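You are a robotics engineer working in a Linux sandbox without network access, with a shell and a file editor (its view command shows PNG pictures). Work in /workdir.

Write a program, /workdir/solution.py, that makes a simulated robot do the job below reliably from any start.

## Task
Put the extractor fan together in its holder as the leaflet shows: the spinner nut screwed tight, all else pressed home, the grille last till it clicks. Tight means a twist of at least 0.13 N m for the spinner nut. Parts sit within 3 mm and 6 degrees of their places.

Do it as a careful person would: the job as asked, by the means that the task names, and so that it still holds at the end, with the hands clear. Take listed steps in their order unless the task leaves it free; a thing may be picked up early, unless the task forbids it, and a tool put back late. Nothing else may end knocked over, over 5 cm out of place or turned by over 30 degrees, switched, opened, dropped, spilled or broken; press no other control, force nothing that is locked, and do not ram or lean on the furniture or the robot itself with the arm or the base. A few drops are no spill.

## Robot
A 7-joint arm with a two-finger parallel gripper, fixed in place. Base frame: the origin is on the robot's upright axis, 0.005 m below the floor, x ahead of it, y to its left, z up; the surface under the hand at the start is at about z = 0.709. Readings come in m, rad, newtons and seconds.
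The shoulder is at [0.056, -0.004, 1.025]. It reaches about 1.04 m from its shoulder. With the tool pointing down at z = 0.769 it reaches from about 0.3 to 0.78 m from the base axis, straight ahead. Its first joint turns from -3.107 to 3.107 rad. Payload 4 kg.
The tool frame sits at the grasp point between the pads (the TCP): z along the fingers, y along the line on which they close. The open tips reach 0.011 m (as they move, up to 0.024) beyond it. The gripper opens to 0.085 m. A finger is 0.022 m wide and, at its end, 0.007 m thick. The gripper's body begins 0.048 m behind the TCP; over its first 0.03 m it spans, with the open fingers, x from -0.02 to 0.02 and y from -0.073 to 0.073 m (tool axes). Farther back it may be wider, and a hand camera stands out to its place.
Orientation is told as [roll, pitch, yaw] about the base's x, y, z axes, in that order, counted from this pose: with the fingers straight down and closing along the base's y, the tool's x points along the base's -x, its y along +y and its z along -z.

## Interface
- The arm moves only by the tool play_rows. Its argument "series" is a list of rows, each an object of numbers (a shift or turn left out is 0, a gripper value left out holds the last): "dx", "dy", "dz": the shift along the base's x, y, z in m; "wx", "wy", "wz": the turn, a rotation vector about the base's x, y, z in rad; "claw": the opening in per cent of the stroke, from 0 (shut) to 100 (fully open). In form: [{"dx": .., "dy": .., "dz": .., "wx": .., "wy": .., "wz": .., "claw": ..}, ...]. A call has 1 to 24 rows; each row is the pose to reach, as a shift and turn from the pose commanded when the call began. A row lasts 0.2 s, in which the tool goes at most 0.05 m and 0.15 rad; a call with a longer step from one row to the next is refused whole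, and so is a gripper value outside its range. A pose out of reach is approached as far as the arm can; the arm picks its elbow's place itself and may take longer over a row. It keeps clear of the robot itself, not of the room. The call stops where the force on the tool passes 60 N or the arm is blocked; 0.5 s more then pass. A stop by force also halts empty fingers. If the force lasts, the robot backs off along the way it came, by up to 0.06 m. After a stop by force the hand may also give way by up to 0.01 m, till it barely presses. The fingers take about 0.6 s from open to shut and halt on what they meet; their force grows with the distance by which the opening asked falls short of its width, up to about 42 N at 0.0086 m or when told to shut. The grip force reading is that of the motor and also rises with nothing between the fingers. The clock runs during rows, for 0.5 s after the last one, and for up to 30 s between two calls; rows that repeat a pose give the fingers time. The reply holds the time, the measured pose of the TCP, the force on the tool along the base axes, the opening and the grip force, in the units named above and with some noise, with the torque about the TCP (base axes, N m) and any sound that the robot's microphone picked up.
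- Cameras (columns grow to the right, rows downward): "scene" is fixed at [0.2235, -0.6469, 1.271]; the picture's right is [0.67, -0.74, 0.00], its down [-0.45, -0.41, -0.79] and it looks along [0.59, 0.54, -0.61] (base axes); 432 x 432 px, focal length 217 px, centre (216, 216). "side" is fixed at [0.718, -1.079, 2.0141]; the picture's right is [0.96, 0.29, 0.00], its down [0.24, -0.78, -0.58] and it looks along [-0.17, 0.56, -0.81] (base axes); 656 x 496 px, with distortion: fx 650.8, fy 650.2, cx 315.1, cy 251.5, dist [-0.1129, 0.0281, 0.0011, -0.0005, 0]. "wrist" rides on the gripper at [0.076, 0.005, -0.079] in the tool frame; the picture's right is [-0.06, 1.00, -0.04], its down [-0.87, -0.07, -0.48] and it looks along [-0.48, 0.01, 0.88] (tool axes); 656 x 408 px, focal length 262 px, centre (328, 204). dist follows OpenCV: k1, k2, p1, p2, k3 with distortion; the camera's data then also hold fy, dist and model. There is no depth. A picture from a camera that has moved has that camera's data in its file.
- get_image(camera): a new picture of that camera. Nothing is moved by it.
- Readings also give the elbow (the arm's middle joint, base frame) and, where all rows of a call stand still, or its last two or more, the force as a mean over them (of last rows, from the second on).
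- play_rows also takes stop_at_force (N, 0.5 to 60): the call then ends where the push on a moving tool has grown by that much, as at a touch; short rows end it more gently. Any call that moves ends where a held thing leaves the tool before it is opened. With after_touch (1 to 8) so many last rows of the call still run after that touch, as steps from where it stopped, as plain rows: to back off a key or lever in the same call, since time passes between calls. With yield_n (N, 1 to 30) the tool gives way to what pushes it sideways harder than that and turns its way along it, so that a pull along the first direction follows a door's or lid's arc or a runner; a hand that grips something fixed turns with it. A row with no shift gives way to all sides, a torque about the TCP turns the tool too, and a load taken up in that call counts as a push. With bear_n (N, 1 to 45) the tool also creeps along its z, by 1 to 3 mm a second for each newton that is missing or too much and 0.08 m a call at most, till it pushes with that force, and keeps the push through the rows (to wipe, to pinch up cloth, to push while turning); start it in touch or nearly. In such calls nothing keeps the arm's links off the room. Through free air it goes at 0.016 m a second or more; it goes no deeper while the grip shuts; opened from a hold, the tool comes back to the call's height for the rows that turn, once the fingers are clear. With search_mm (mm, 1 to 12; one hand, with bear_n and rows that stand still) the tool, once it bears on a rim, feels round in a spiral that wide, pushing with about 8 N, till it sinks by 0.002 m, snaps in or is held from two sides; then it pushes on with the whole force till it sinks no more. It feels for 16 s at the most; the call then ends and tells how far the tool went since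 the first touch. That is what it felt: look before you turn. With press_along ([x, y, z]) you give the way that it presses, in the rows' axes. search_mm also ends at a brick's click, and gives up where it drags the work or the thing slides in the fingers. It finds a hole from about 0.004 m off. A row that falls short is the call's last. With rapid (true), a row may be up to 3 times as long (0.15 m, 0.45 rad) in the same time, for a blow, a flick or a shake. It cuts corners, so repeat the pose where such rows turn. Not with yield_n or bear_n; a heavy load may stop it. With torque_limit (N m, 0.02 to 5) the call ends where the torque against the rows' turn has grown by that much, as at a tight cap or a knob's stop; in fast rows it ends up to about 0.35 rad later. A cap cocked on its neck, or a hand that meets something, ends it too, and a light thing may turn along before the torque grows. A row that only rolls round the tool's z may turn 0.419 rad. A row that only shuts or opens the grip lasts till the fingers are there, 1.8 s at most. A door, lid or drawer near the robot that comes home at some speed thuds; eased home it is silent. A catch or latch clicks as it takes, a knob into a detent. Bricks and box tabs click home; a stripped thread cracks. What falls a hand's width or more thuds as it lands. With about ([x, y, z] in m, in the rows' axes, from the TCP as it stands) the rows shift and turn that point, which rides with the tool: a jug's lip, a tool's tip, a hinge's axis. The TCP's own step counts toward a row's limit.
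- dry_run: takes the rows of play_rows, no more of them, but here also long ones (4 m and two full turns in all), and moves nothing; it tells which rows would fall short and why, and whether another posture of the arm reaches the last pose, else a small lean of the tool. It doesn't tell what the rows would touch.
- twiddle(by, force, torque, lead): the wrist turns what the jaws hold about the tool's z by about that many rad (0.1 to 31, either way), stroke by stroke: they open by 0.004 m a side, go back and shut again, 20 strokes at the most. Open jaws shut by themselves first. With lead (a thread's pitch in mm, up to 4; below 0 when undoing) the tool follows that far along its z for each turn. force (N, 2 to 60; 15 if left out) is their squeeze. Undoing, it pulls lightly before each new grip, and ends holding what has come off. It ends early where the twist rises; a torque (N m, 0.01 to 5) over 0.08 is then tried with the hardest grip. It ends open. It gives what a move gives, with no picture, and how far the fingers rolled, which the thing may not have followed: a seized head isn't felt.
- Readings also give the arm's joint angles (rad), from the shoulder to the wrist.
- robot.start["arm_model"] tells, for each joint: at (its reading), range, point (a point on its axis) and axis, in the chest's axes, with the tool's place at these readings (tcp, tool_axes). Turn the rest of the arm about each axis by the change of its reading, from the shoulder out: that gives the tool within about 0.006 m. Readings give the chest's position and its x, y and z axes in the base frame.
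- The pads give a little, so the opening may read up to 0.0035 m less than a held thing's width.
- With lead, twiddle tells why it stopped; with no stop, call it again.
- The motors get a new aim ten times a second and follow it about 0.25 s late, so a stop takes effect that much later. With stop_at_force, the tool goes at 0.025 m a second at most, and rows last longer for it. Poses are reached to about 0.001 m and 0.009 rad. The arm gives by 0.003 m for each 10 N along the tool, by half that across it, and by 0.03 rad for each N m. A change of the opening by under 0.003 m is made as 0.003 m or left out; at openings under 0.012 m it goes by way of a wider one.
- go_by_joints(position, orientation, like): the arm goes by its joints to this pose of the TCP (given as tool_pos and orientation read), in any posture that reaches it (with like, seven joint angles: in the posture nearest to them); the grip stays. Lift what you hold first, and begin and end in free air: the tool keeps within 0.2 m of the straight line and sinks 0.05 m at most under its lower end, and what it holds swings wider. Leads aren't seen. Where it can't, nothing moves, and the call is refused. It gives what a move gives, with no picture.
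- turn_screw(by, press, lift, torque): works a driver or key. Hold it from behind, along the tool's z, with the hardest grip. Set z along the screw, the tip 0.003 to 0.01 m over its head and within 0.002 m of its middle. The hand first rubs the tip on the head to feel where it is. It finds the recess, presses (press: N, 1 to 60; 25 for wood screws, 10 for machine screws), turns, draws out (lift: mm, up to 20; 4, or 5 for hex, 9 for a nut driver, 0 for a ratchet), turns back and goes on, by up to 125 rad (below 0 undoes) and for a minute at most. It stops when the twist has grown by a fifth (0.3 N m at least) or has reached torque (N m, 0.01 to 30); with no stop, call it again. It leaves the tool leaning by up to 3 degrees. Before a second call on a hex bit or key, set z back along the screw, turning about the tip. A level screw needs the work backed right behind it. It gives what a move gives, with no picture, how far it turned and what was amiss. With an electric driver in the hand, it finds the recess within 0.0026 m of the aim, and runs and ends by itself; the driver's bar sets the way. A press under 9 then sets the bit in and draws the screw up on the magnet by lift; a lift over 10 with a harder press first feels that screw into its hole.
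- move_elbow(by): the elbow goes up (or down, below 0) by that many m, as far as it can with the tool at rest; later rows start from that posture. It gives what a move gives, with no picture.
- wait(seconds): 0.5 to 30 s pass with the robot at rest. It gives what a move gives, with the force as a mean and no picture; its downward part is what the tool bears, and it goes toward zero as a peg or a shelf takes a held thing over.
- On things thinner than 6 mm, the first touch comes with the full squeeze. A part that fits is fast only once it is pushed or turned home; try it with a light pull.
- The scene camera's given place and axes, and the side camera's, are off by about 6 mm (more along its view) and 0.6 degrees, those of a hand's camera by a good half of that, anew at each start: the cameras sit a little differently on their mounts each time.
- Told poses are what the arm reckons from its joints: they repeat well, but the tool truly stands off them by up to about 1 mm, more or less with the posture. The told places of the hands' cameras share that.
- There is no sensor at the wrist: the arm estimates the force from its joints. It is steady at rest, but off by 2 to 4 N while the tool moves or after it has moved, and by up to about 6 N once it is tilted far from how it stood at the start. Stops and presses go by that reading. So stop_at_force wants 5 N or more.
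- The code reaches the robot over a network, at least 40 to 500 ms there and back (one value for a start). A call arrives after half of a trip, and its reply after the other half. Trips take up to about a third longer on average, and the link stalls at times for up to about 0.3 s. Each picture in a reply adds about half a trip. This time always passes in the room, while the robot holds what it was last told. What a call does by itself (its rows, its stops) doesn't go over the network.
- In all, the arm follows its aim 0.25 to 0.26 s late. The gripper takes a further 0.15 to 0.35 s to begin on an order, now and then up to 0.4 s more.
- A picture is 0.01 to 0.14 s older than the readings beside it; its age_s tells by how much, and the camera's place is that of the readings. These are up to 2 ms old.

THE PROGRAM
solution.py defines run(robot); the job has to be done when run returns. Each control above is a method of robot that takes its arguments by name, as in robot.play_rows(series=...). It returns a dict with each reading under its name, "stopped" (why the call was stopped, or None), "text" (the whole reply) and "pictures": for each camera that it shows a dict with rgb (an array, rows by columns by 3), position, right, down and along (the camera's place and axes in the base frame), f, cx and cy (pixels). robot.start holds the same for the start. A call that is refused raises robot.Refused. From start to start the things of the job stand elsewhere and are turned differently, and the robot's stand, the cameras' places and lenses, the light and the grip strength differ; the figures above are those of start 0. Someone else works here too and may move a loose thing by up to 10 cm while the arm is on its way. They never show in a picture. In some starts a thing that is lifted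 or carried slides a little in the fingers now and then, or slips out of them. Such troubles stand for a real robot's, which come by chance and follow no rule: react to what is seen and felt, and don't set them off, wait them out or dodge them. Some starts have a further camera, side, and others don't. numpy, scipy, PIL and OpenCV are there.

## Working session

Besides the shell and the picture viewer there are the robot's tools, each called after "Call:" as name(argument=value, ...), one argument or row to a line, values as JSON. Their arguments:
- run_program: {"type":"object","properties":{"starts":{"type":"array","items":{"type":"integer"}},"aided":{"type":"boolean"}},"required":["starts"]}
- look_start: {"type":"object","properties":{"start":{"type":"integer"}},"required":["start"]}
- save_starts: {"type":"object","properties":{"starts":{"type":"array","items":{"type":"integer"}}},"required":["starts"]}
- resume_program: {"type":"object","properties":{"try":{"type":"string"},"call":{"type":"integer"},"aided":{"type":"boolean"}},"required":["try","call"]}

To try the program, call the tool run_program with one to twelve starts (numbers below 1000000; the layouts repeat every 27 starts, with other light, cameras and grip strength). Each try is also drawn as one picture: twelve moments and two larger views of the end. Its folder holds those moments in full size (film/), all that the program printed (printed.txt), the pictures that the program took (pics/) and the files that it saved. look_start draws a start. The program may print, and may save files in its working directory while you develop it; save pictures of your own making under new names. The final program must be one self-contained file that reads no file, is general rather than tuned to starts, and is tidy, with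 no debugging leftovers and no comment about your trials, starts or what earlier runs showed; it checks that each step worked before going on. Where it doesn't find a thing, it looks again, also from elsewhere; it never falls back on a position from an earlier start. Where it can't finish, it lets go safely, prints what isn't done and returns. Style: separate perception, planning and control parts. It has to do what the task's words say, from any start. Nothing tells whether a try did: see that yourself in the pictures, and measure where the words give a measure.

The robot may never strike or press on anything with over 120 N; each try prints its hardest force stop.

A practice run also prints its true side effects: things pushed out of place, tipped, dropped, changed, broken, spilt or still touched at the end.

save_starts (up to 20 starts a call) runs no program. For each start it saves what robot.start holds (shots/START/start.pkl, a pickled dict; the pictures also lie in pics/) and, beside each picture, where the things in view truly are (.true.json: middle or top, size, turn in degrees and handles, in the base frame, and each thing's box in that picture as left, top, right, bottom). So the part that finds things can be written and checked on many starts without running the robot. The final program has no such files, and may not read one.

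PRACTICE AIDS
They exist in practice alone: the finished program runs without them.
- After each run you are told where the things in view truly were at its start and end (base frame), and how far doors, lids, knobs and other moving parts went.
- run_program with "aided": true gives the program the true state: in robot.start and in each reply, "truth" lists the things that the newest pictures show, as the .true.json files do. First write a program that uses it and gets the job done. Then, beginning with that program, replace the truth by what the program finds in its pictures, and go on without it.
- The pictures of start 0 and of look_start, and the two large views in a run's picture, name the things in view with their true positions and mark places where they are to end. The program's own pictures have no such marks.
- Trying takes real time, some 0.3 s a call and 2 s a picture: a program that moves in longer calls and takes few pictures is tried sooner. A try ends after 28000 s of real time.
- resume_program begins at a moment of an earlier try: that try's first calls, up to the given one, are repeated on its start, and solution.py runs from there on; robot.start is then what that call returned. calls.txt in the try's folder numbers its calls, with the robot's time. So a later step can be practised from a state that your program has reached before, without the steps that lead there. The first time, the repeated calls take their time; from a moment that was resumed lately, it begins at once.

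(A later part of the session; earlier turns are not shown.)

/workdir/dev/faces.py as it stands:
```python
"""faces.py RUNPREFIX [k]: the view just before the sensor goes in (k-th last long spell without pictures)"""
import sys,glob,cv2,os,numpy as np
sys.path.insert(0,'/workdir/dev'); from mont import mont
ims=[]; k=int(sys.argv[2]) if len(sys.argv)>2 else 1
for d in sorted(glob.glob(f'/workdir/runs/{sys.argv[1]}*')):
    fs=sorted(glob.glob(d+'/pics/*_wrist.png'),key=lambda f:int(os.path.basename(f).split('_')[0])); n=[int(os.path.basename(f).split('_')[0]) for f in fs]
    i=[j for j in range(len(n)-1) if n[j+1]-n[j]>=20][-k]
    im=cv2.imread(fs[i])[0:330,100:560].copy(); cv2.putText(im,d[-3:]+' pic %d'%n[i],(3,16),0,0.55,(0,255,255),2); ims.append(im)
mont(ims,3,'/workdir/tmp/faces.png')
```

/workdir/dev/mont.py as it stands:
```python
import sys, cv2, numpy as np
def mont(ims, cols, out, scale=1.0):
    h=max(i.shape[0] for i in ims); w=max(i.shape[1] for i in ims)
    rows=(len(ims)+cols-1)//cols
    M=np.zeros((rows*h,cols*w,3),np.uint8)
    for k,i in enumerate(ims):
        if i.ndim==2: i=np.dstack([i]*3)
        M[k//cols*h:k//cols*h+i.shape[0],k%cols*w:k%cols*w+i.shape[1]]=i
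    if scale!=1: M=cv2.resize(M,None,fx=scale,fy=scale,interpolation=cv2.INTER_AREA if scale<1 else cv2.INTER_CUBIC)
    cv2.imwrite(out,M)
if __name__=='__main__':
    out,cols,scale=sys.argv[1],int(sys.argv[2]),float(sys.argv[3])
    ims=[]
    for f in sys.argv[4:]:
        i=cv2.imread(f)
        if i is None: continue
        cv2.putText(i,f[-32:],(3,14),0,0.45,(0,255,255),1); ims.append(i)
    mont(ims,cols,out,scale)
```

Call:
run_program(
  starts=[188,189,190,191,192,193,194,195,196],
)

```text
start 188: the program ran to its end; ended at 886 s after 386 calls; force stops 0; side effects: none; picture: runs/031_start188/film.png
truly, at the start (base frame, m): capacitor middle [0.526, -0.333, 0.926], turned 97.0 degrees; humidity sensor middle [0.597, 0.142, 0.926], turned -71.0 degrees; fan motor middle [0.547, -0.474, 0.934], turned -119.0 degrees; impeller middle [0.297, -0.147, 0.928], turned -57.0 degrees; spinner nut middle [0.471, -0.264, 0.924], turned 46.0 degrees; timer module middle [0.361, 0.286, 0.921], turned -14.0 degrees; terminal block middle [0.387, -0.493, 0.921], turned -22.0 degrees; front grille middle [0.386, 0.104, 0.941], turned -93.0 degrees; fan housing middle [0.519, -0.129, 0.96], turned -89.0 degrees
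truly, at the end (base frame, m): capacitor middle [0.592, -0.127, 1.011], turned 91.0 degrees; humidity sensor middle [0.446, -0.13, 1.011], turned -100.0 degrees; fan motor middle [0.519, -0.129, 0.964], turned -50.0 degrees; impeller middle [0.519, -0.129, 0.983], turned -32.0 degrees; spinner nut middle [0.519, -0.129, 1.011], turned -4.0 degrees; timer module middle [0.52, -0.202, 1.011], turned 91.0 degrees; terminal block middle [0.517, -0.056, 1.01], turned 91.0 degrees; front grille middle [0.519, -0.129, 1.025], turned -89.0 degrees; fan housing middle [0.519, -0.129, 0.96], turned -89.0 degrees; leaflet middle [0.796, -0.185, 1.069], turned -102.0 degrees
motor: it is no longer where it was
The fan is assembled.

start 189: the program ran to its end; ended at 901 s after 382 calls; force stops 0; side effects: none; picture: runs/031_start189/film.png
truly, at the start (base frame, m): capacitor middle [0.461, -0.498, 0.719], turned -134.0 degrees; humidity sensor middle [0.709, -0.289, 0.719], turned 48.0 degrees; fan motor middle [0.698, -0.528, 0.729], turned 109.0 degrees; impeller middle [0.61, -0.407, 0.72], turned 36.0 degrees; spinner nut middle [0.443, 0.103, 0.717], turned -90.0 degrees; timer module middle [0.586, 0.259, 0.717], turned 130.0 degrees; terminal block middle [0.437, -0.283, 0.718], turned -76.0 degrees; front grille middle [0.619, 0.088, 0.729], turned -105.0 degrees; fan housing middle [0.61, -0.159, 0.744], turned -91.0 degrees; leaflet middle [0.894, -0.047, 0.848], turned -81.0 degrees
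truly, at the end (base frame, m): capacitor middle [0.677, -0.161, 0.781], turned -91.0 degrees; humidity sensor middle [0.542, -0.158, 0.781], turned 76.0 degrees; fan motor middle [0.61, -0.159, 0.746], turned -108.0 degrees; impeller middle [0.61, -0.159, 0.76], turned 52.0 degrees; spinner nut middle [0.61, -0.159, 0.781], turned 166.0 degrees; timer module middle [0.608, -0.226, 0.781], turned 89.0 degrees; terminal block middle [0.611, -0.092, 0.78], turned -91.0 degrees; front grille middle [0.61, -0.159, 0.791], turned -91.0 degrees; fan housing middle [0.61, -0.159, 0.744], turned -91.0 degrees; leaflet middle [0.894, -0.047, 0.848], turned -81.0 degrees
spinner nut: the fingers shut to 0.0 mm instead of 25.9 mm
The fan is assembled.

start 190: the program ran to its end; ended at 914 s after 388 calls; force stops 0; side effects: none; picture: runs/031_start190/film.png
truly, at the start (base frame, m): capacitor middle [0.34, -0.246, 0.812], turned -87.0 degrees; humidity sensor middle [0.271, -0.282, 0.812], turned -43.0 degrees; fan motor middle [0.208, -0.545, 0.82], turned -8.0 degrees; impeller middle [0.303, -0.468, 0.814], turned -134.0 degrees; spinner nut middle [0.641, -0.21, 0.81], turned -140.0 degrees; timer module middle [0.415, -0.181, 0.808], turned -108.0 degrees; terminal block middle [0.077, -0.592, 0.808], turned 104.0 degrees; front grille middle [0.538, -0.095, 0.825], turned -32.0 degrees; fan housing middle [0.455, -0.395, 0.841], turned -128.0 degrees
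truly, at the end (base frame, m): capacitor middle [0.508, -0.436, 0.885], turned -128.0 degrees; humidity sensor middle [0.404, -0.354, 0.885], turned -22.0 degrees; fan motor middle [0.456, -0.395, 0.844], turned 42.0 degrees; impeller middle [0.456, -0.395, 0.861], turned -102.0 degrees; spinner nut middle [0.456, -0.395, 0.885], turned 112.0 degrees; timer module middle [0.415, -0.446, 0.885], turned -128.0 degrees; terminal block middle [0.496, -0.343, 0.884], turned 52.0 degrees; front grille middle [0.456, -0.395, 0.897], turned -38.0 degrees; fan housing middle [0.456, -0.395, 0.841], turned -128.0 degrees; leaflet middle [0.739, -0.532, 0.94], turned -133.0 degrees
motor: it left the fingers
timer module: it is no longer where it was
The fan is assembled.

start 191: the program ran to its end; ended at 1096 s after 436 calls; force stops 0; side effects: none; picture: runs/031_start191/film.png
truly, at the start (base frame, m): capacitor middle [0.614, -0.283, 0.836], turned 172.0 degrees; humidity sensor middle [0.421, 0.605, 0.836], turned -140.0 degrees; fan motor middle [0.457, 0.008, 0.846], turned -87.0 degrees; impeller middle [0.427, 0.268, 0.838], turned -78.0 degrees; spinner nut middle [0.519, -0.058, 0.834], turned -69.0 degrees; timer module middle [0.433, 0.422, 0.833], turned -48.0 degrees; terminal block middle [0.709, 0.014, 0.833], turned 85.0 degrees; front grille middle [0.592, 0.506, 0.849], turned -75.0 degrees; fan housing middle [0.622, 0.2, 0.866], turned -93.0 degrees
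truly, at the end (base frame, m): capacitor middle [0.695, 0.195, 0.912], turned -93.0 degrees; humidity sensor middle [0.548, 0.203, 0.912], turned -172.0 degrees; fan motor middle [0.622, 0.199, 0.87], turned 117.0 degrees; impeller middle [0.622, 0.199, 0.887], turned -95.0 degrees; spinner nut middle [0.622, 0.199, 0.912], turned -45.0 degrees; timer module middle [0.618, 0.126, 0.912], turned 87.0 degrees; terminal block middle [0.626, 0.273, 0.911], turned -93.0 degrees; front grille middle [0.622, 0.199, 0.925], turned -93.0 degrees; fan housing middle [0.622, 0.199, 0.866], turned -93.0 degrees; leaflet middle [0.922, 0.259, 0.963], turned -86.0 degrees
The fan is assembled.

start 192: the program ran to its end; ended at 957 s after 390 calls; force stops 0; side effects: none; picture: runs/031_start192/film.png
truly, at the start (base frame, m): capacitor middle [0.612, -0.153, 0.765], turned -81.0 degrees; humidity sensor middle [0.275, -0.194, 0.765], turned 37.0 degrees; fan motor middle [0.087, -0.513, 0.774], turned 101.0 degrees; impeller middle [0.219, -0.32, 0.767], turned -21.0 degrees; spinner nut middle [0.245, -0.652, 0.763], turned 36.0 degrees; timer module middle [0.07, -0.611, 0.762], turned -134.0 degrees; terminal block middle [0.145, -0.394, 0.762], turned -51.0 degrees; front grille middle [0.498, -0.263, 0.777], turned 43.0 degrees
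truly, at the end (base frame, m): capacitor middle [0.366, -0.513, 0.836], turned -136.0 degrees; humidity sensor middle [0.269, -0.413, 0.836], turned 21.0 degrees; fan motor middle [0.318, -0.463, 0.796], turned -167.0 degrees; impeller middle [0.318, -0.463, 0.813], turned -19.0 degrees; spinner nut middle [0.318, -0.463, 0.836], turned 162.0 degrees; timer module middle [0.268, -0.512, 0.836], turned 44.0 degrees; terminal block middle [0.367, -0.415, 0.835], turned -136.0 degrees; front grille middle [0.318, -0.463, 0.848], turned 44.0 degrees; fan housing middle [0.318, -0.463, 0.793], turned -136.0 degrees; leaflet middle [0.627, -0.646, 0.892], turned -143.0 degrees
The fan is assembled.

start 193: the program ran to its end; ended at 884 s after 392 calls; force stops 0; side effects: none; picture: runs/031_start193/film.png
truly, at the start (base frame, m): capacitor middle [0.481, -0.319, 0.678], turned -152.0 degrees; humidity sensor middle [0.477, 0.217, 0.678], turned -18.0 degrees; fan motor middle [0.479, -0.55, 0.689], turned -129.0 degrees; impeller middle [0.467, -0.4, 0.68], turned 157.0 degrees; spinner nut middle [0.553, -0.426, 0.676], turned -119.0 degrees; timer module middle [0.461, -0.091, 0.675], turned 0.0 degrees; terminal block middle [0.358, -0.472, 0.675], turned -3.0 degrees; front grille middle [0.594, 0.094, 0.69], turned -172.0 degrees; fan housing middle [0.618, -0.192, 0.705], turned -97.0 degrees; leaflet middle [0.902, -0.119, 0.799], turned -106.0 degrees
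truly, at the end (base frame, m): capacitor middle [0.69, -0.2, 0.747], turned -97.0 degrees; humidity sensor middle [0.547, -0.183, 0.747], turned -55.0 degrees; fan motor middle [0.619, -0.191, 0.709], turned 65.0 degrees; impeller middle [0.619, -0.191, 0.724], turned 170.0 degrees; spinner nut middle [0.619, -0.191, 0.747], turned 165.0 degrees; timer module middle [0.61, -0.263, 0.747], turned -96.0 degrees; terminal block middle [0.627, -0.12, 0.746], turned -97.0 degrees; front grille middle [0.619, -0.191, 0.758], turned 173.0 degrees; fan housing middle [0.619, -0.191, 0.705], turned -97.0 degrees; leaflet middle [0.902, -0.119, 0.799], turned -106.0 degrees
The fan is assembled.

start 194: the program ran to its end; ended at 1231 s after 489 calls; force stops 0; side effects: none; picture: runs/031_start194/film.png
truly, at the start (base frame, m): capacitor middle [0.413, 0.369, 0.913], turned -50.0 degrees; humidity sensor middle [0.313, -0.326, 0.913], turned -40.0 degrees; fan motor middle [0.532, -0.249, 0.922], turned -106.0 degrees; impeller middle [0.476, -0.381, 0.915], turned -31.0 degrees; spinner nut middle [0.446, 0.324, 0.911], turned 175.0 degrees; timer module middle [0.332, -0.151, 0.909], turned 30.0 degrees; terminal block middle [0.45, -0.173, 0.909], turned -164.0 degrees; front grille middle [0.598, 0.277, 0.925], turned 76.0 degrees; fan housing middle [0.522, -0.037, 0.942], turned -92.0 degrees
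truly, at the end (base frame, m): capacitor middle [0.593, -0.041, 0.987], turned -93.0 degrees; humidity sensor middle [0.45, -0.034, 0.987], turned 17.0 degrees; fan motor middle [0.522, -0.038, 0.946], turned -173.0 degrees; impeller middle [0.522, -0.038, 0.962], turned -6.0 degrees; timer module middle [0.518, -0.108, 0.987], turned -93.0 degrees; terminal block middle [0.525, 0.033, 0.986], turned 87.0 degrees; front grille middle [0.522, -0.038, 0.999], turned 87.0 degrees; fan housing middle [0.522, -0.038, 0.942], turned -93.0 degrees; leaflet middle [0.827, -0.121, 1.042], turned -80.0 degrees
timer module: it left the fingers
terminal block: it left the fingers
terminal block: the fingers shut to 17.2 mm instead of 21.9 mm
The fan is assembled.

start 195: the program ran to its end; ended at 972 s after 433 calls; force stops 0; side effects: none; picture: runs/031_start195/film.png
truly, at the start (base frame, m): capacitor middle [0.528, -0.011, 0.663], turned 52.0 degrees; humidity sensor middle [0.605, 0.146, 0.663], turned -146.0 degrees; fan motor middle [0.522, -0.104, 0.671], turned -121.0 degrees; impeller middle [0.687, -0.553, 0.664], turned -156.0 degrees; spinner nut middle [0.564, -0.491, 0.661], turned 6.0 degrees; timer module middle [0.802, -0.325, 0.66], turned 113.0 degrees; terminal block middle [0.52, -0.564, 0.66], turned -138.0 degrees; front grille middle [0.746, 0.05, 0.673], turned 127.0 degrees
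truly, at the end (base frame, m): capacitor middle [0.775, -0.213, 0.724], turned 84.0 degrees; humidity sensor middle [0.656, -0.201, 0.724], turned 178.0 degrees; fan motor middle [0.715, -0.207, 0.69], turned 136.0 degrees; impeller middle [0.715, -0.207, 0.704], turned -43.0 degrees; spinner nut middle [0.715, -0.207, 0.725], turned -84.0 degrees; timer module middle [0.709, -0.267, 0.724], turned 84.0 degrees; terminal block middle [0.721, -0.147, 0.723], turned 84.0 degrees; front grille middle [0.715, -0.207, 0.735], turned 84.0 degrees; fan housing middle [0.715, -0.207, 0.687], turned -96.0 degrees; leaflet middle [1.048, -0.196, 0.775], turned -86.0 degrees
terminal block: the fingers shut to 0.0 mm instead of 14.5 mm
The fan is assembled.

start 196: the program ran to its end; ended at 944 s after 386 calls; force stops 0; side effects: none; picture: runs/031_start196/film.png
truly, at the start (base frame, m): capacitor middle [0.24, 0.43, 0.707], turned 103.0 degrees; humidity sensor middle [0.276, 0.307, 0.707], turned -141.0 degrees; fan motor middle [0.427, 0.235, 0.715], turned -41.0 degrees; impeller middle [0.584, 0.216, 0.709], turned 76.0 degrees; spinner nut middle [0.478, 0.142, 0.705], turned 122.0 degrees; timer module middle [0.143, 0.52, 0.704], turned 73.0 degrees; terminal block middle [0.642, 0.125, 0.704], turned -86.0 degrees; front grille middle [0.364, 0.57, 0.718], turned 113.0 degrees; fan housing middle [0.452, 0.371, 0.733], turned -43.0 degrees; leaflet middle [0.697, 0.484, 0.814], turned -39.0 degrees
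truly, at the end (base frame, m): capacitor middle [0.494, 0.416, 0.771], turned 137.0 degrees; humidity sensor middle [0.411, 0.327, 0.771], turned -154.0 degrees; fan motor middle [0.452, 0.371, 0.736], turned -34.0 degrees; impeller middle [0.452, 0.371, 0.75], turned 103.0 degrees; spinner nut middle [0.452, 0.371, 0.771], turned 169.0 degrees; timer module middle [0.497, 0.33, 0.771], turned -43.0 degrees; terminal block middle [0.408, 0.413, 0.77], turned 137.0 degrees; front grille middle [0.452, 0.371, 0.782], turned 137.0 degrees; fan housing middle [0.452, 0.371, 0.733], turned -43.0 degrees; leaflet middle [0.697, 0.484, 0.814], turned -39.0 degrees
The fan is assembled.
```

```bash
cd /workdir; sed -i "s#mont(ims,3,'/workdir/tmp/faces.png')#mont(ims,3,'/workdir/tmp/faces.png',0.7)#" dev/faces.py; python3 dev/faces.py 031
```

```text
(no output)
```

View /workdir/tmp/faces.png

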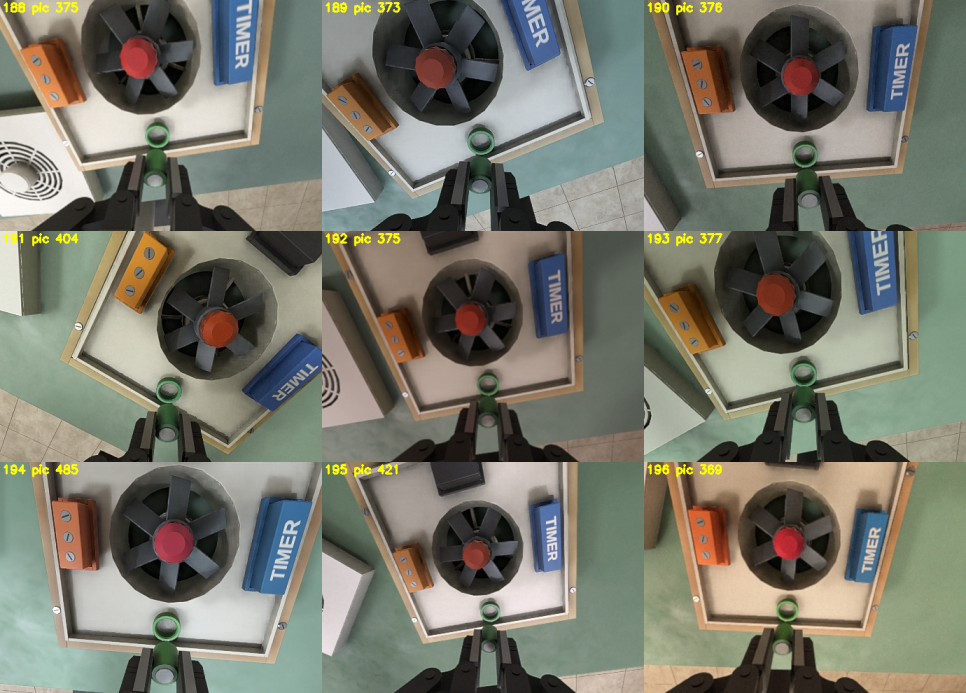

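Call:
run_program(
  starts=[4021,17350,88412,230977,406118,555301,702464,861239,990007],
)

```text
start 4021: the program ran to its end; ended at 1026 s after 390 calls; force stops 0; side effects: none; picture: runs/032_start4021/film.png
truly, at the start (base frame, m): capacitor middle [0.261, -0.536, 0.642], turned 125.0 degrees; humidity sensor middle [0.659, -0.275, 0.642], turned 100.0 degrees; fan motor middle [0.097, -0.751, 0.651], turned 97.0 degrees; impeller middle [0.307, -0.353, 0.643], turned -158.0 degrees; spinner nut middle [0.382, -0.655, 0.64], turned -59.0 degrees; timer module middle [0.701, -0.104, 0.64], turned -174.0 degrees; terminal block middle [0.206, -0.593, 0.641], turned 173.0 degrees; front grille middle [0.511, -0.206, 0.652], turned -30.0 degrees; fan housing middle [0.41, -0.467, 0.665], turned -129.0 degrees
truly, at the end (base frame, m): capacitor middle [0.458, -0.505, 0.7], turned 51.0 degrees; humidity sensor middle [0.362, -0.427, 0.7], turned 61.0 degrees; fan motor middle [0.41, -0.466, 0.668], turned 42.0 degrees; impeller middle [0.41, -0.466, 0.681], turned -177.0 degrees; spinner nut middle [0.41, -0.466, 0.7], turned 119.0 degrees; timer module middle [0.371, -0.514, 0.7], turned 51.0 degrees; terminal block middle [0.449, -0.418, 0.699], turned -129.0 degrees; front grille middle [0.41, -0.466, 0.71], turned -39.0 degrees; fan housing middle [0.41, -0.466, 0.665], turned -129.0 degrees; leaflet middle [0.6, -0.721, 0.748], turned -133.0 degrees
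timer module: it is no longer where it was
The fan is assembled.

start 17350: the program ran to its end; ended at 826 s after 386 calls; force stops 0; side effects: none; picture: runs/032_start17350/film.png
truly, at the start (base frame, m): capacitor middle [0.169, -0.551, 0.778], turned 99.0 degrees; humidity sensor middle [0.265, -0.319, 0.778], turned -105.0 degrees; fan motor middle [0.118, -0.514, 0.786], turned -103.0 degrees; impeller middle [0.088, -0.713, 0.78], turned -111.0 degrees; spinner nut middle [0.638, -0.25, 0.776], turned 131.0 degrees; timer module middle [0.256, -0.59, 0.774], turned -29.0 degrees; terminal block middle [0.306, -0.247, 0.774], turned -85.0 degrees; front grille middle [0.498, -0.276, 0.79], turned 133.0 degrees; fan housing middle [0.37, -0.456, 0.806], turned -130.0 degrees
truly, at the end (base frame, m): capacitor middle [0.419, -0.497, 0.849], turned 50.0 degrees; humidity sensor middle [0.321, -0.414, 0.849], turned -115.0 degrees; fan motor middle [0.369, -0.456, 0.809], turned 2.0 degrees; impeller middle [0.369, -0.456, 0.825], turned -75.0 degrees; spinner nut middle [0.369, -0.456, 0.849], turned -37.0 degrees; timer module middle [0.328, -0.505, 0.849], turned -130.0 degrees; terminal block middle [0.411, -0.406, 0.848], turned -130.0 degrees; front grille middle [0.369, -0.456, 0.861], turned 140.0 degrees; fan housing middle [0.369, -0.456, 0.806], turned -130.0 degrees; leaflet middle [0.499, -0.736, 0.913], turned -132.0 degrees
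The fan is assembled.

start 88412: the program ran to its end; ended at 890 s after 375 calls; force stops 0; side effects: none; picture: runs/032_start88412/film.png
truly, at the start (base frame, m): capacitor middle [0.374, 0.138, 0.774], turned -43.0 degrees; humidity sensor middle [0.497, -0.466, 0.774], turned -115.0 degrees; fan motor middle [0.525, -0.37, 0.786], turned -179.0 degrees; impeller middle [0.381, -0.229, 0.776], turned 173.0 degrees; spinner nut middle [0.347, 0.014, 0.773], turned 59.0 degrees; timer module middle [0.576, -0.455, 0.772], turned 134.0 degrees; terminal block middle [0.443, -0.617, 0.773], turned 63.0 degrees; front grille middle [0.559, 0.08, 0.786], turned 158.0 degrees
truly, at the end (base frame, m): capacitor middle [0.622, -0.178, 0.84], turned -95.0 degrees; humidity sensor middle [0.471, -0.166, 0.84], turned -117.0 degrees; fan motor middle [0.546, -0.173, 0.804], turned -127.0 degrees; impeller middle [0.546, -0.173, 0.819], turned 169.0 degrees; spinner nut middle [0.546, -0.173, 0.841], turned 93.0 degrees; timer module middle [0.54, -0.248, 0.84], turned -94.0 degrees; terminal block middle [0.552, -0.097, 0.839], turned 85.0 degrees; front grille middle [0.546, -0.173, 0.851], turned 85.0 degrees; fan housing middle [0.546, -0.173, 0.801], turned -95.0 degrees; leaflet middle [0.885, -0.271, 0.91], turned -91.0 degrees
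motor: it left the fingers
The fan is assembled.

start 230977: the program ran to its end; ended at 872 s after 362 calls; force stops 0; side effects: none; picture: runs/032_start230977/film.png
truly, at the start (base frame, m): capacitor middle [0.599, 0.047, 0.718], turned 55.0 degrees; humidity sensor middle [0.428, -0.493, 0.718], turned -170.0 degrees; fan motor middle [0.343, -0.109, 0.725], turned 98.0 degrees; impeller middle [0.385, -0.419, 0.719], turned -104.0 degrees; spinner nut middle [0.395, 0.274, 0.716], turned -101.0 degrees; timer module middle [0.428, -0.293, 0.715], turned 36.0 degrees; terminal block middle [0.302, -0.464, 0.715], turned -96.0 degrees; front grille middle [0.463, 0.079, 0.729], turned -112.0 degrees; fan housing middle [0.506, -0.129, 0.743], turned -96.0 degrees; leaflet middle [0.76, -0.171, 0.835], turned -111.0 degrees
truly, at the end (base frame, m): humidity sensor middle [0.446, -0.122, 0.781], turned -146.0 degrees; fan motor middle [0.506, -0.128, 0.746], turned 168.0 degrees; impeller middle [0.506, -0.128, 0.76], turned -72.0 degrees; terminal block middle [0.512, -0.069, 0.78], turned -96.0 degrees; front grille middle [0.506, -0.128, 0.791], turned -96.0 degrees; fan housing middle [0.506, -0.128, 0.743], turned -96.0 degrees; leaflet middle [0.76, -0.171, 0.835], turned -111.0 degrees
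The fan is assembled.

start 406118: the program ran to its end; ended at 1043 s after 442 calls; force stops 0; side effects: none; picture: runs/032_start406118/film.png
truly, at the start (base frame, m): capacitor middle [0.204, -0.841, 0.668], turned 31.0 degrees; humidity sensor middle [0.771, -0.095, 0.668], turned -4.0 degrees; fan motor middle [0.159, -0.49, 0.68], turned 59.0 degrees; impeller middle [0.284, -0.313, 0.67], turned 158.0 degrees; timer module middle [0.209, -0.636, 0.668], turned 45.0 degrees; terminal block middle [0.325, -0.544, 0.667], turned -108.0 degrees; front grille middle [0.602, -0.21, 0.679], turned -118.0 degrees; fan housing middle [0.446, -0.464, 0.693], turned -135.0 degrees
truly, at the end (base frame, m): humidity sensor middle [0.395, -0.413, 0.73], turned -49.0 degrees; fan motor middle [0.447, -0.465, 0.696], turned -110.0 degrees; impeller middle [0.447, -0.465, 0.71], turned 160.0 degrees; timer module middle [0.395, -0.516, 0.73], turned 46.0 degrees; terminal block middle [0.498, -0.413, 0.729], turned -135.0 degrees; front grille middle [0.447, -0.465, 0.74], turned -135.0 degrees; fan housing middle [0.447, -0.465, 0.693], turned -135.0 degrees; leaflet middle [0.685, -0.621, 0.794], turned -128.0 degrees
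motor: it left the fingers
capacitor: it left the fingers
grille: it left the fingers
The fan is assembled.

start 555301: the program ran to its end; ended at 873 s after 364 calls; force stops 0; side effects: none; picture: runs/032_start555301/film.png
truly, at the start (base frame, m): capacitor middle [0.599, 0.047, 0.718], turned 55.0 degrees; humidity sensor middle [0.428, -0.493, 0.718], turned -170.0 degrees; fan motor middle [0.343, -0.109, 0.725], turned 98.0 degrees; impeller middle [0.385, -0.419, 0.719], turned -104.0 degrees; spinner nut middle [0.395, 0.274, 0.716], turned -101.0 degrees; timer module middle [0.428, -0.293, 0.715], turned 36.0 degrees; terminal block middle [0.302, -0.464, 0.715], turned -96.0 degrees; front grille middle [0.463, 0.079, 0.729], turned -112.0 degrees; fan housing middle [0.506, -0.129, 0.743], turned -96.0 degrees; leaflet middle [0.76, -0.171, 0.835], turned -111.0 degrees
truly, at the end (base frame, m): capacitor middle [0.565, -0.135, 0.781], turned 84.0 degrees; humidity sensor middle [0.447, -0.123, 0.781], turned -146.0 degrees; fan motor middle [0.506, -0.129, 0.746], turned -168.0 degrees; impeller middle [0.506, -0.129, 0.76], turned -69.0 degrees; spinner nut middle [0.506, -0.129, 0.781], turned -161.0 degrees; timer module middle [0.5, -0.188, 0.781], turned -96.0 degrees; terminal block middle [0.512, -0.07, 0.78], turned -96.0 degrees; front grille middle [0.506, -0.129, 0.791], turned -96.0 degrees; fan housing middle [0.506, -0.129, 0.743], turned -96.0 degrees; leaflet middle [0.76, -0.171, 0.835], turned -111.0 degrees
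The fan is assembled.

start 702464: the program ran to its end; ended at 789 s after 364 calls; force stops 0; side effects: none; picture: runs/032_start702464/film.png
truly, at the start (base frame, m): capacitor middle [0.413, 0.369, 0.913], turned -50.0 degrees; humidity sensor middle [0.313, -0.326, 0.913], turned -40.0 degrees; fan motor middle [0.532, -0.249, 0.922], turned -106.0 degrees; impeller middle [0.476, -0.381, 0.915], turned -31.0 degrees; spinner nut middle [0.446, 0.324, 0.911], turned 175.0 degrees; timer module middle [0.332, -0.151, 0.909], turned 30.0 degrees; terminal block middle [0.45, -0.173, 0.909], turned -161.0 degrees; front grille middle [0.598, 0.277, 0.925], turned 76.0 degrees; fan housing middle [0.522, -0.037, 0.942], turned -92.0 degrees
truly, at the end (base frame, m): capacitor middle [0.592, -0.041, 0.987], turned -93.0 degrees; humidity sensor middle [0.45, -0.034, 0.987], turned 17.0 degrees; fan motor middle [0.522, -0.037, 0.946], turned -172.0 degrees; impeller middle [0.522, -0.037, 0.962], turned -6.0 degrees; timer module middle [0.518, -0.108, 0.987], turned -93.0 degrees; terminal block middle [0.525, 0.033, 0.986], turned -93.0 degrees; front grille middle [0.522, -0.037, 0.999], turned 87.0 degrees; fan housing middle [0.522, -0.037, 0.942], turned -93.0 degrees; leaflet middle [0.827, -0.121, 1.042], turned -80.0 degrees
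The fan is assembled.

start 861239: the program ran to its end; ended at 788 s after 356 calls; force stops 0; side effects: none; picture: runs/032_start861239/film.png
truly, at the start (base frame, m): capacitor middle [0.385, -0.527, 0.751], turned 62.0 degrees; humidity sensor middle [0.489, 0.132, 0.751], turned -15.0 degrees; fan motor middle [0.337, -0.263, 0.757], turned -57.0 degrees; impeller middle [0.387, 0.061, 0.752], turned 3.0 degrees; spinner nut middle [0.46, -0.293, 0.749], turned -60.0 degrees; timer module middle [0.404, 0.22, 0.747], turned 68.0 degrees; terminal block middle [0.38, -0.335, 0.747], turned -10.0 degrees; front grille middle [0.606, 0.056, 0.762], turned -32.0 degrees; fan housing middle [0.518, -0.143, 0.777], turned -95.0 degrees
truly, at the end (base frame, m): capacitor middle [0.576, -0.148, 0.818], turned 85.0 degrees; humidity sensor middle [0.46, -0.137, 0.818], turned -50.0 degrees; fan motor middle [0.518, -0.143, 0.78], turned 143.0 degrees; impeller middle [0.518, -0.143, 0.796], turned -49.0 degrees; spinner nut middle [0.518, -0.143, 0.818], turned -145.0 degrees; timer module middle [0.512, -0.201, 0.818], turned -95.0 degrees; terminal block middle [0.523, -0.085, 0.817], turned -95.0 degrees; front grille middle [0.518, -0.143, 0.829], turned -95.0 degrees; fan housing middle [0.518, -0.143, 0.777], turned -95.0 degrees; leaflet middle [0.795, -0.255, 0.876], turned -93.0 degrees
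The fan is assembled.

start 990007: the program ran to its end; ended at 851 s after 377 calls; force stops 0; side effects: none; picture: runs/032_start990007/film.png
truly, at the start (base frame, m): capacitor middle [0.261, -0.536, 0.642], turned 125.0 degrees; humidity sensor middle [0.659, -0.275, 0.642], turned 100.0 degrees; fan motor middle [0.097, -0.751, 0.651], turned 97.0 degrees; impeller middle [0.307, -0.353, 0.643], turned -158.0 degrees; spinner nut middle [0.382, -0.655, 0.64], turned -59.0 degrees; timer module middle [0.701, -0.104, 0.64], turned -174.0 degrees; terminal block middle [0.206, -0.593, 0.641], turned 173.0 degrees; front grille middle [0.511, -0.206, 0.652], turned -30.0 degrees
truly, at the end (base frame, m): capacitor middle [0.458, -0.506, 0.7], turned 51.0 degrees; humidity sensor middle [0.362, -0.427, 0.7], turned 61.0 degrees; fan motor middle [0.41, -0.466, 0.668], turned 52.0 degrees; impeller middle [0.41, -0.466, 0.681], turned -165.0 degrees; spinner nut middle [0.41, -0.466, 0.7], turned 130.0 degrees; timer module middle [0.37, -0.514, 0.7], turned 51.0 degrees; terminal block middle [0.449, -0.418, 0.699], turned -130.0 degrees; front grille middle [0.41, -0.466, 0.71], turned -39.0 degrees; fan housing middle [0.41, -0.466, 0.665], turned -129.0 degrees; leaflet middle [0.6, -0.721, 0.748], turned -133.0 degrees
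The fan is assembled.
```

```bash
cd /workdir; sed -i "s#d\[-3:\]#d.split('start')[-1]#" dev/faces.py; python3 dev/faces.py 032; cmp solution.py tmp/final_v1.py && echo same; ls runs/032_start406118/pics/*wrist.png | tail -32 | xargs -n1 basename | cut -d_ -f1 | tr '\n' ' '
```

```text
same
314 323 325 330 332 334 336 339 344 353 355 358 361 365 394 396 399 402 405 436 438 442 445 452 454 456 458 460 462 466 469 473 
```

View /workdir/tmp/faces.png

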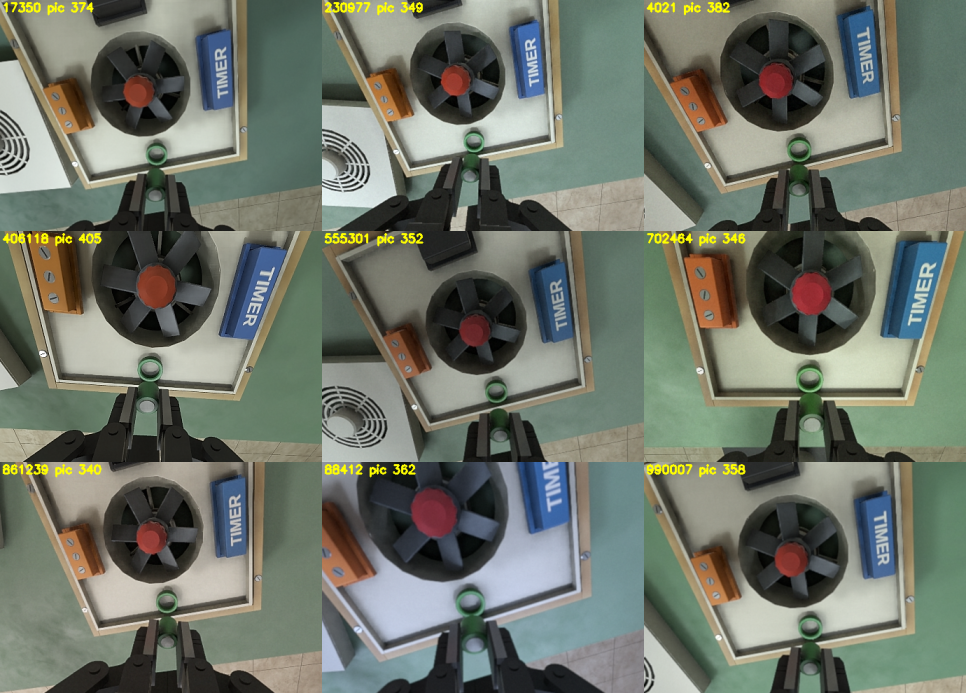

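```bash
cd /workdir && p=runs/032_start406118/pics; python3 dev/mont.py tmp/m.png 3 0.65 $p/344_wrist.png $p/355_wrist.png $p/365_wrist.png $p/436_wrist.png $p/454_wrist.png $p/458_wrist.png
```

```text
(no output)
```

View /workdir/tmp/m.png

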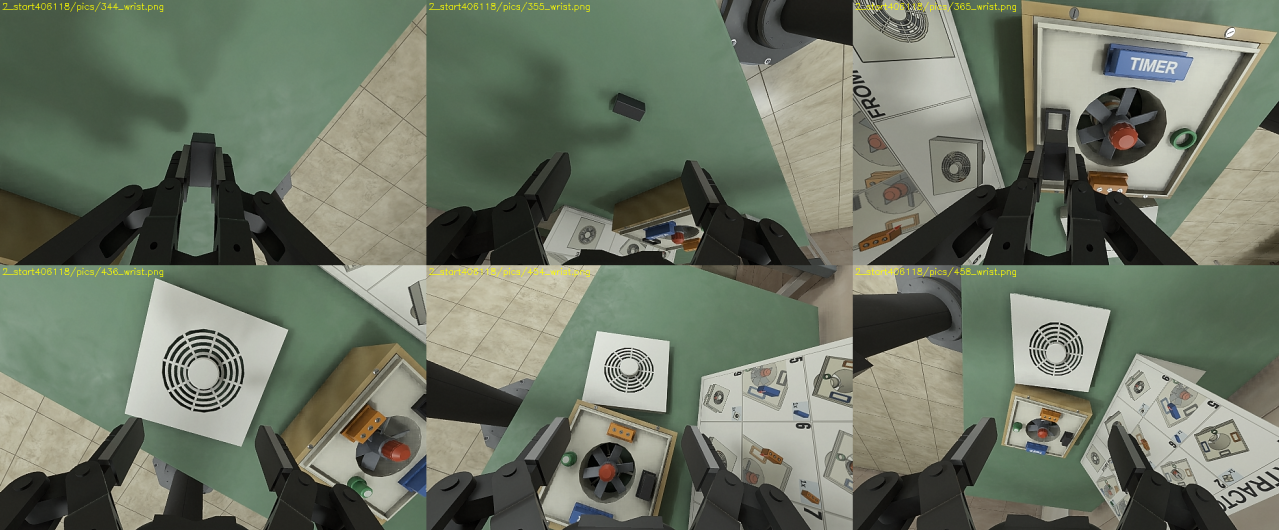

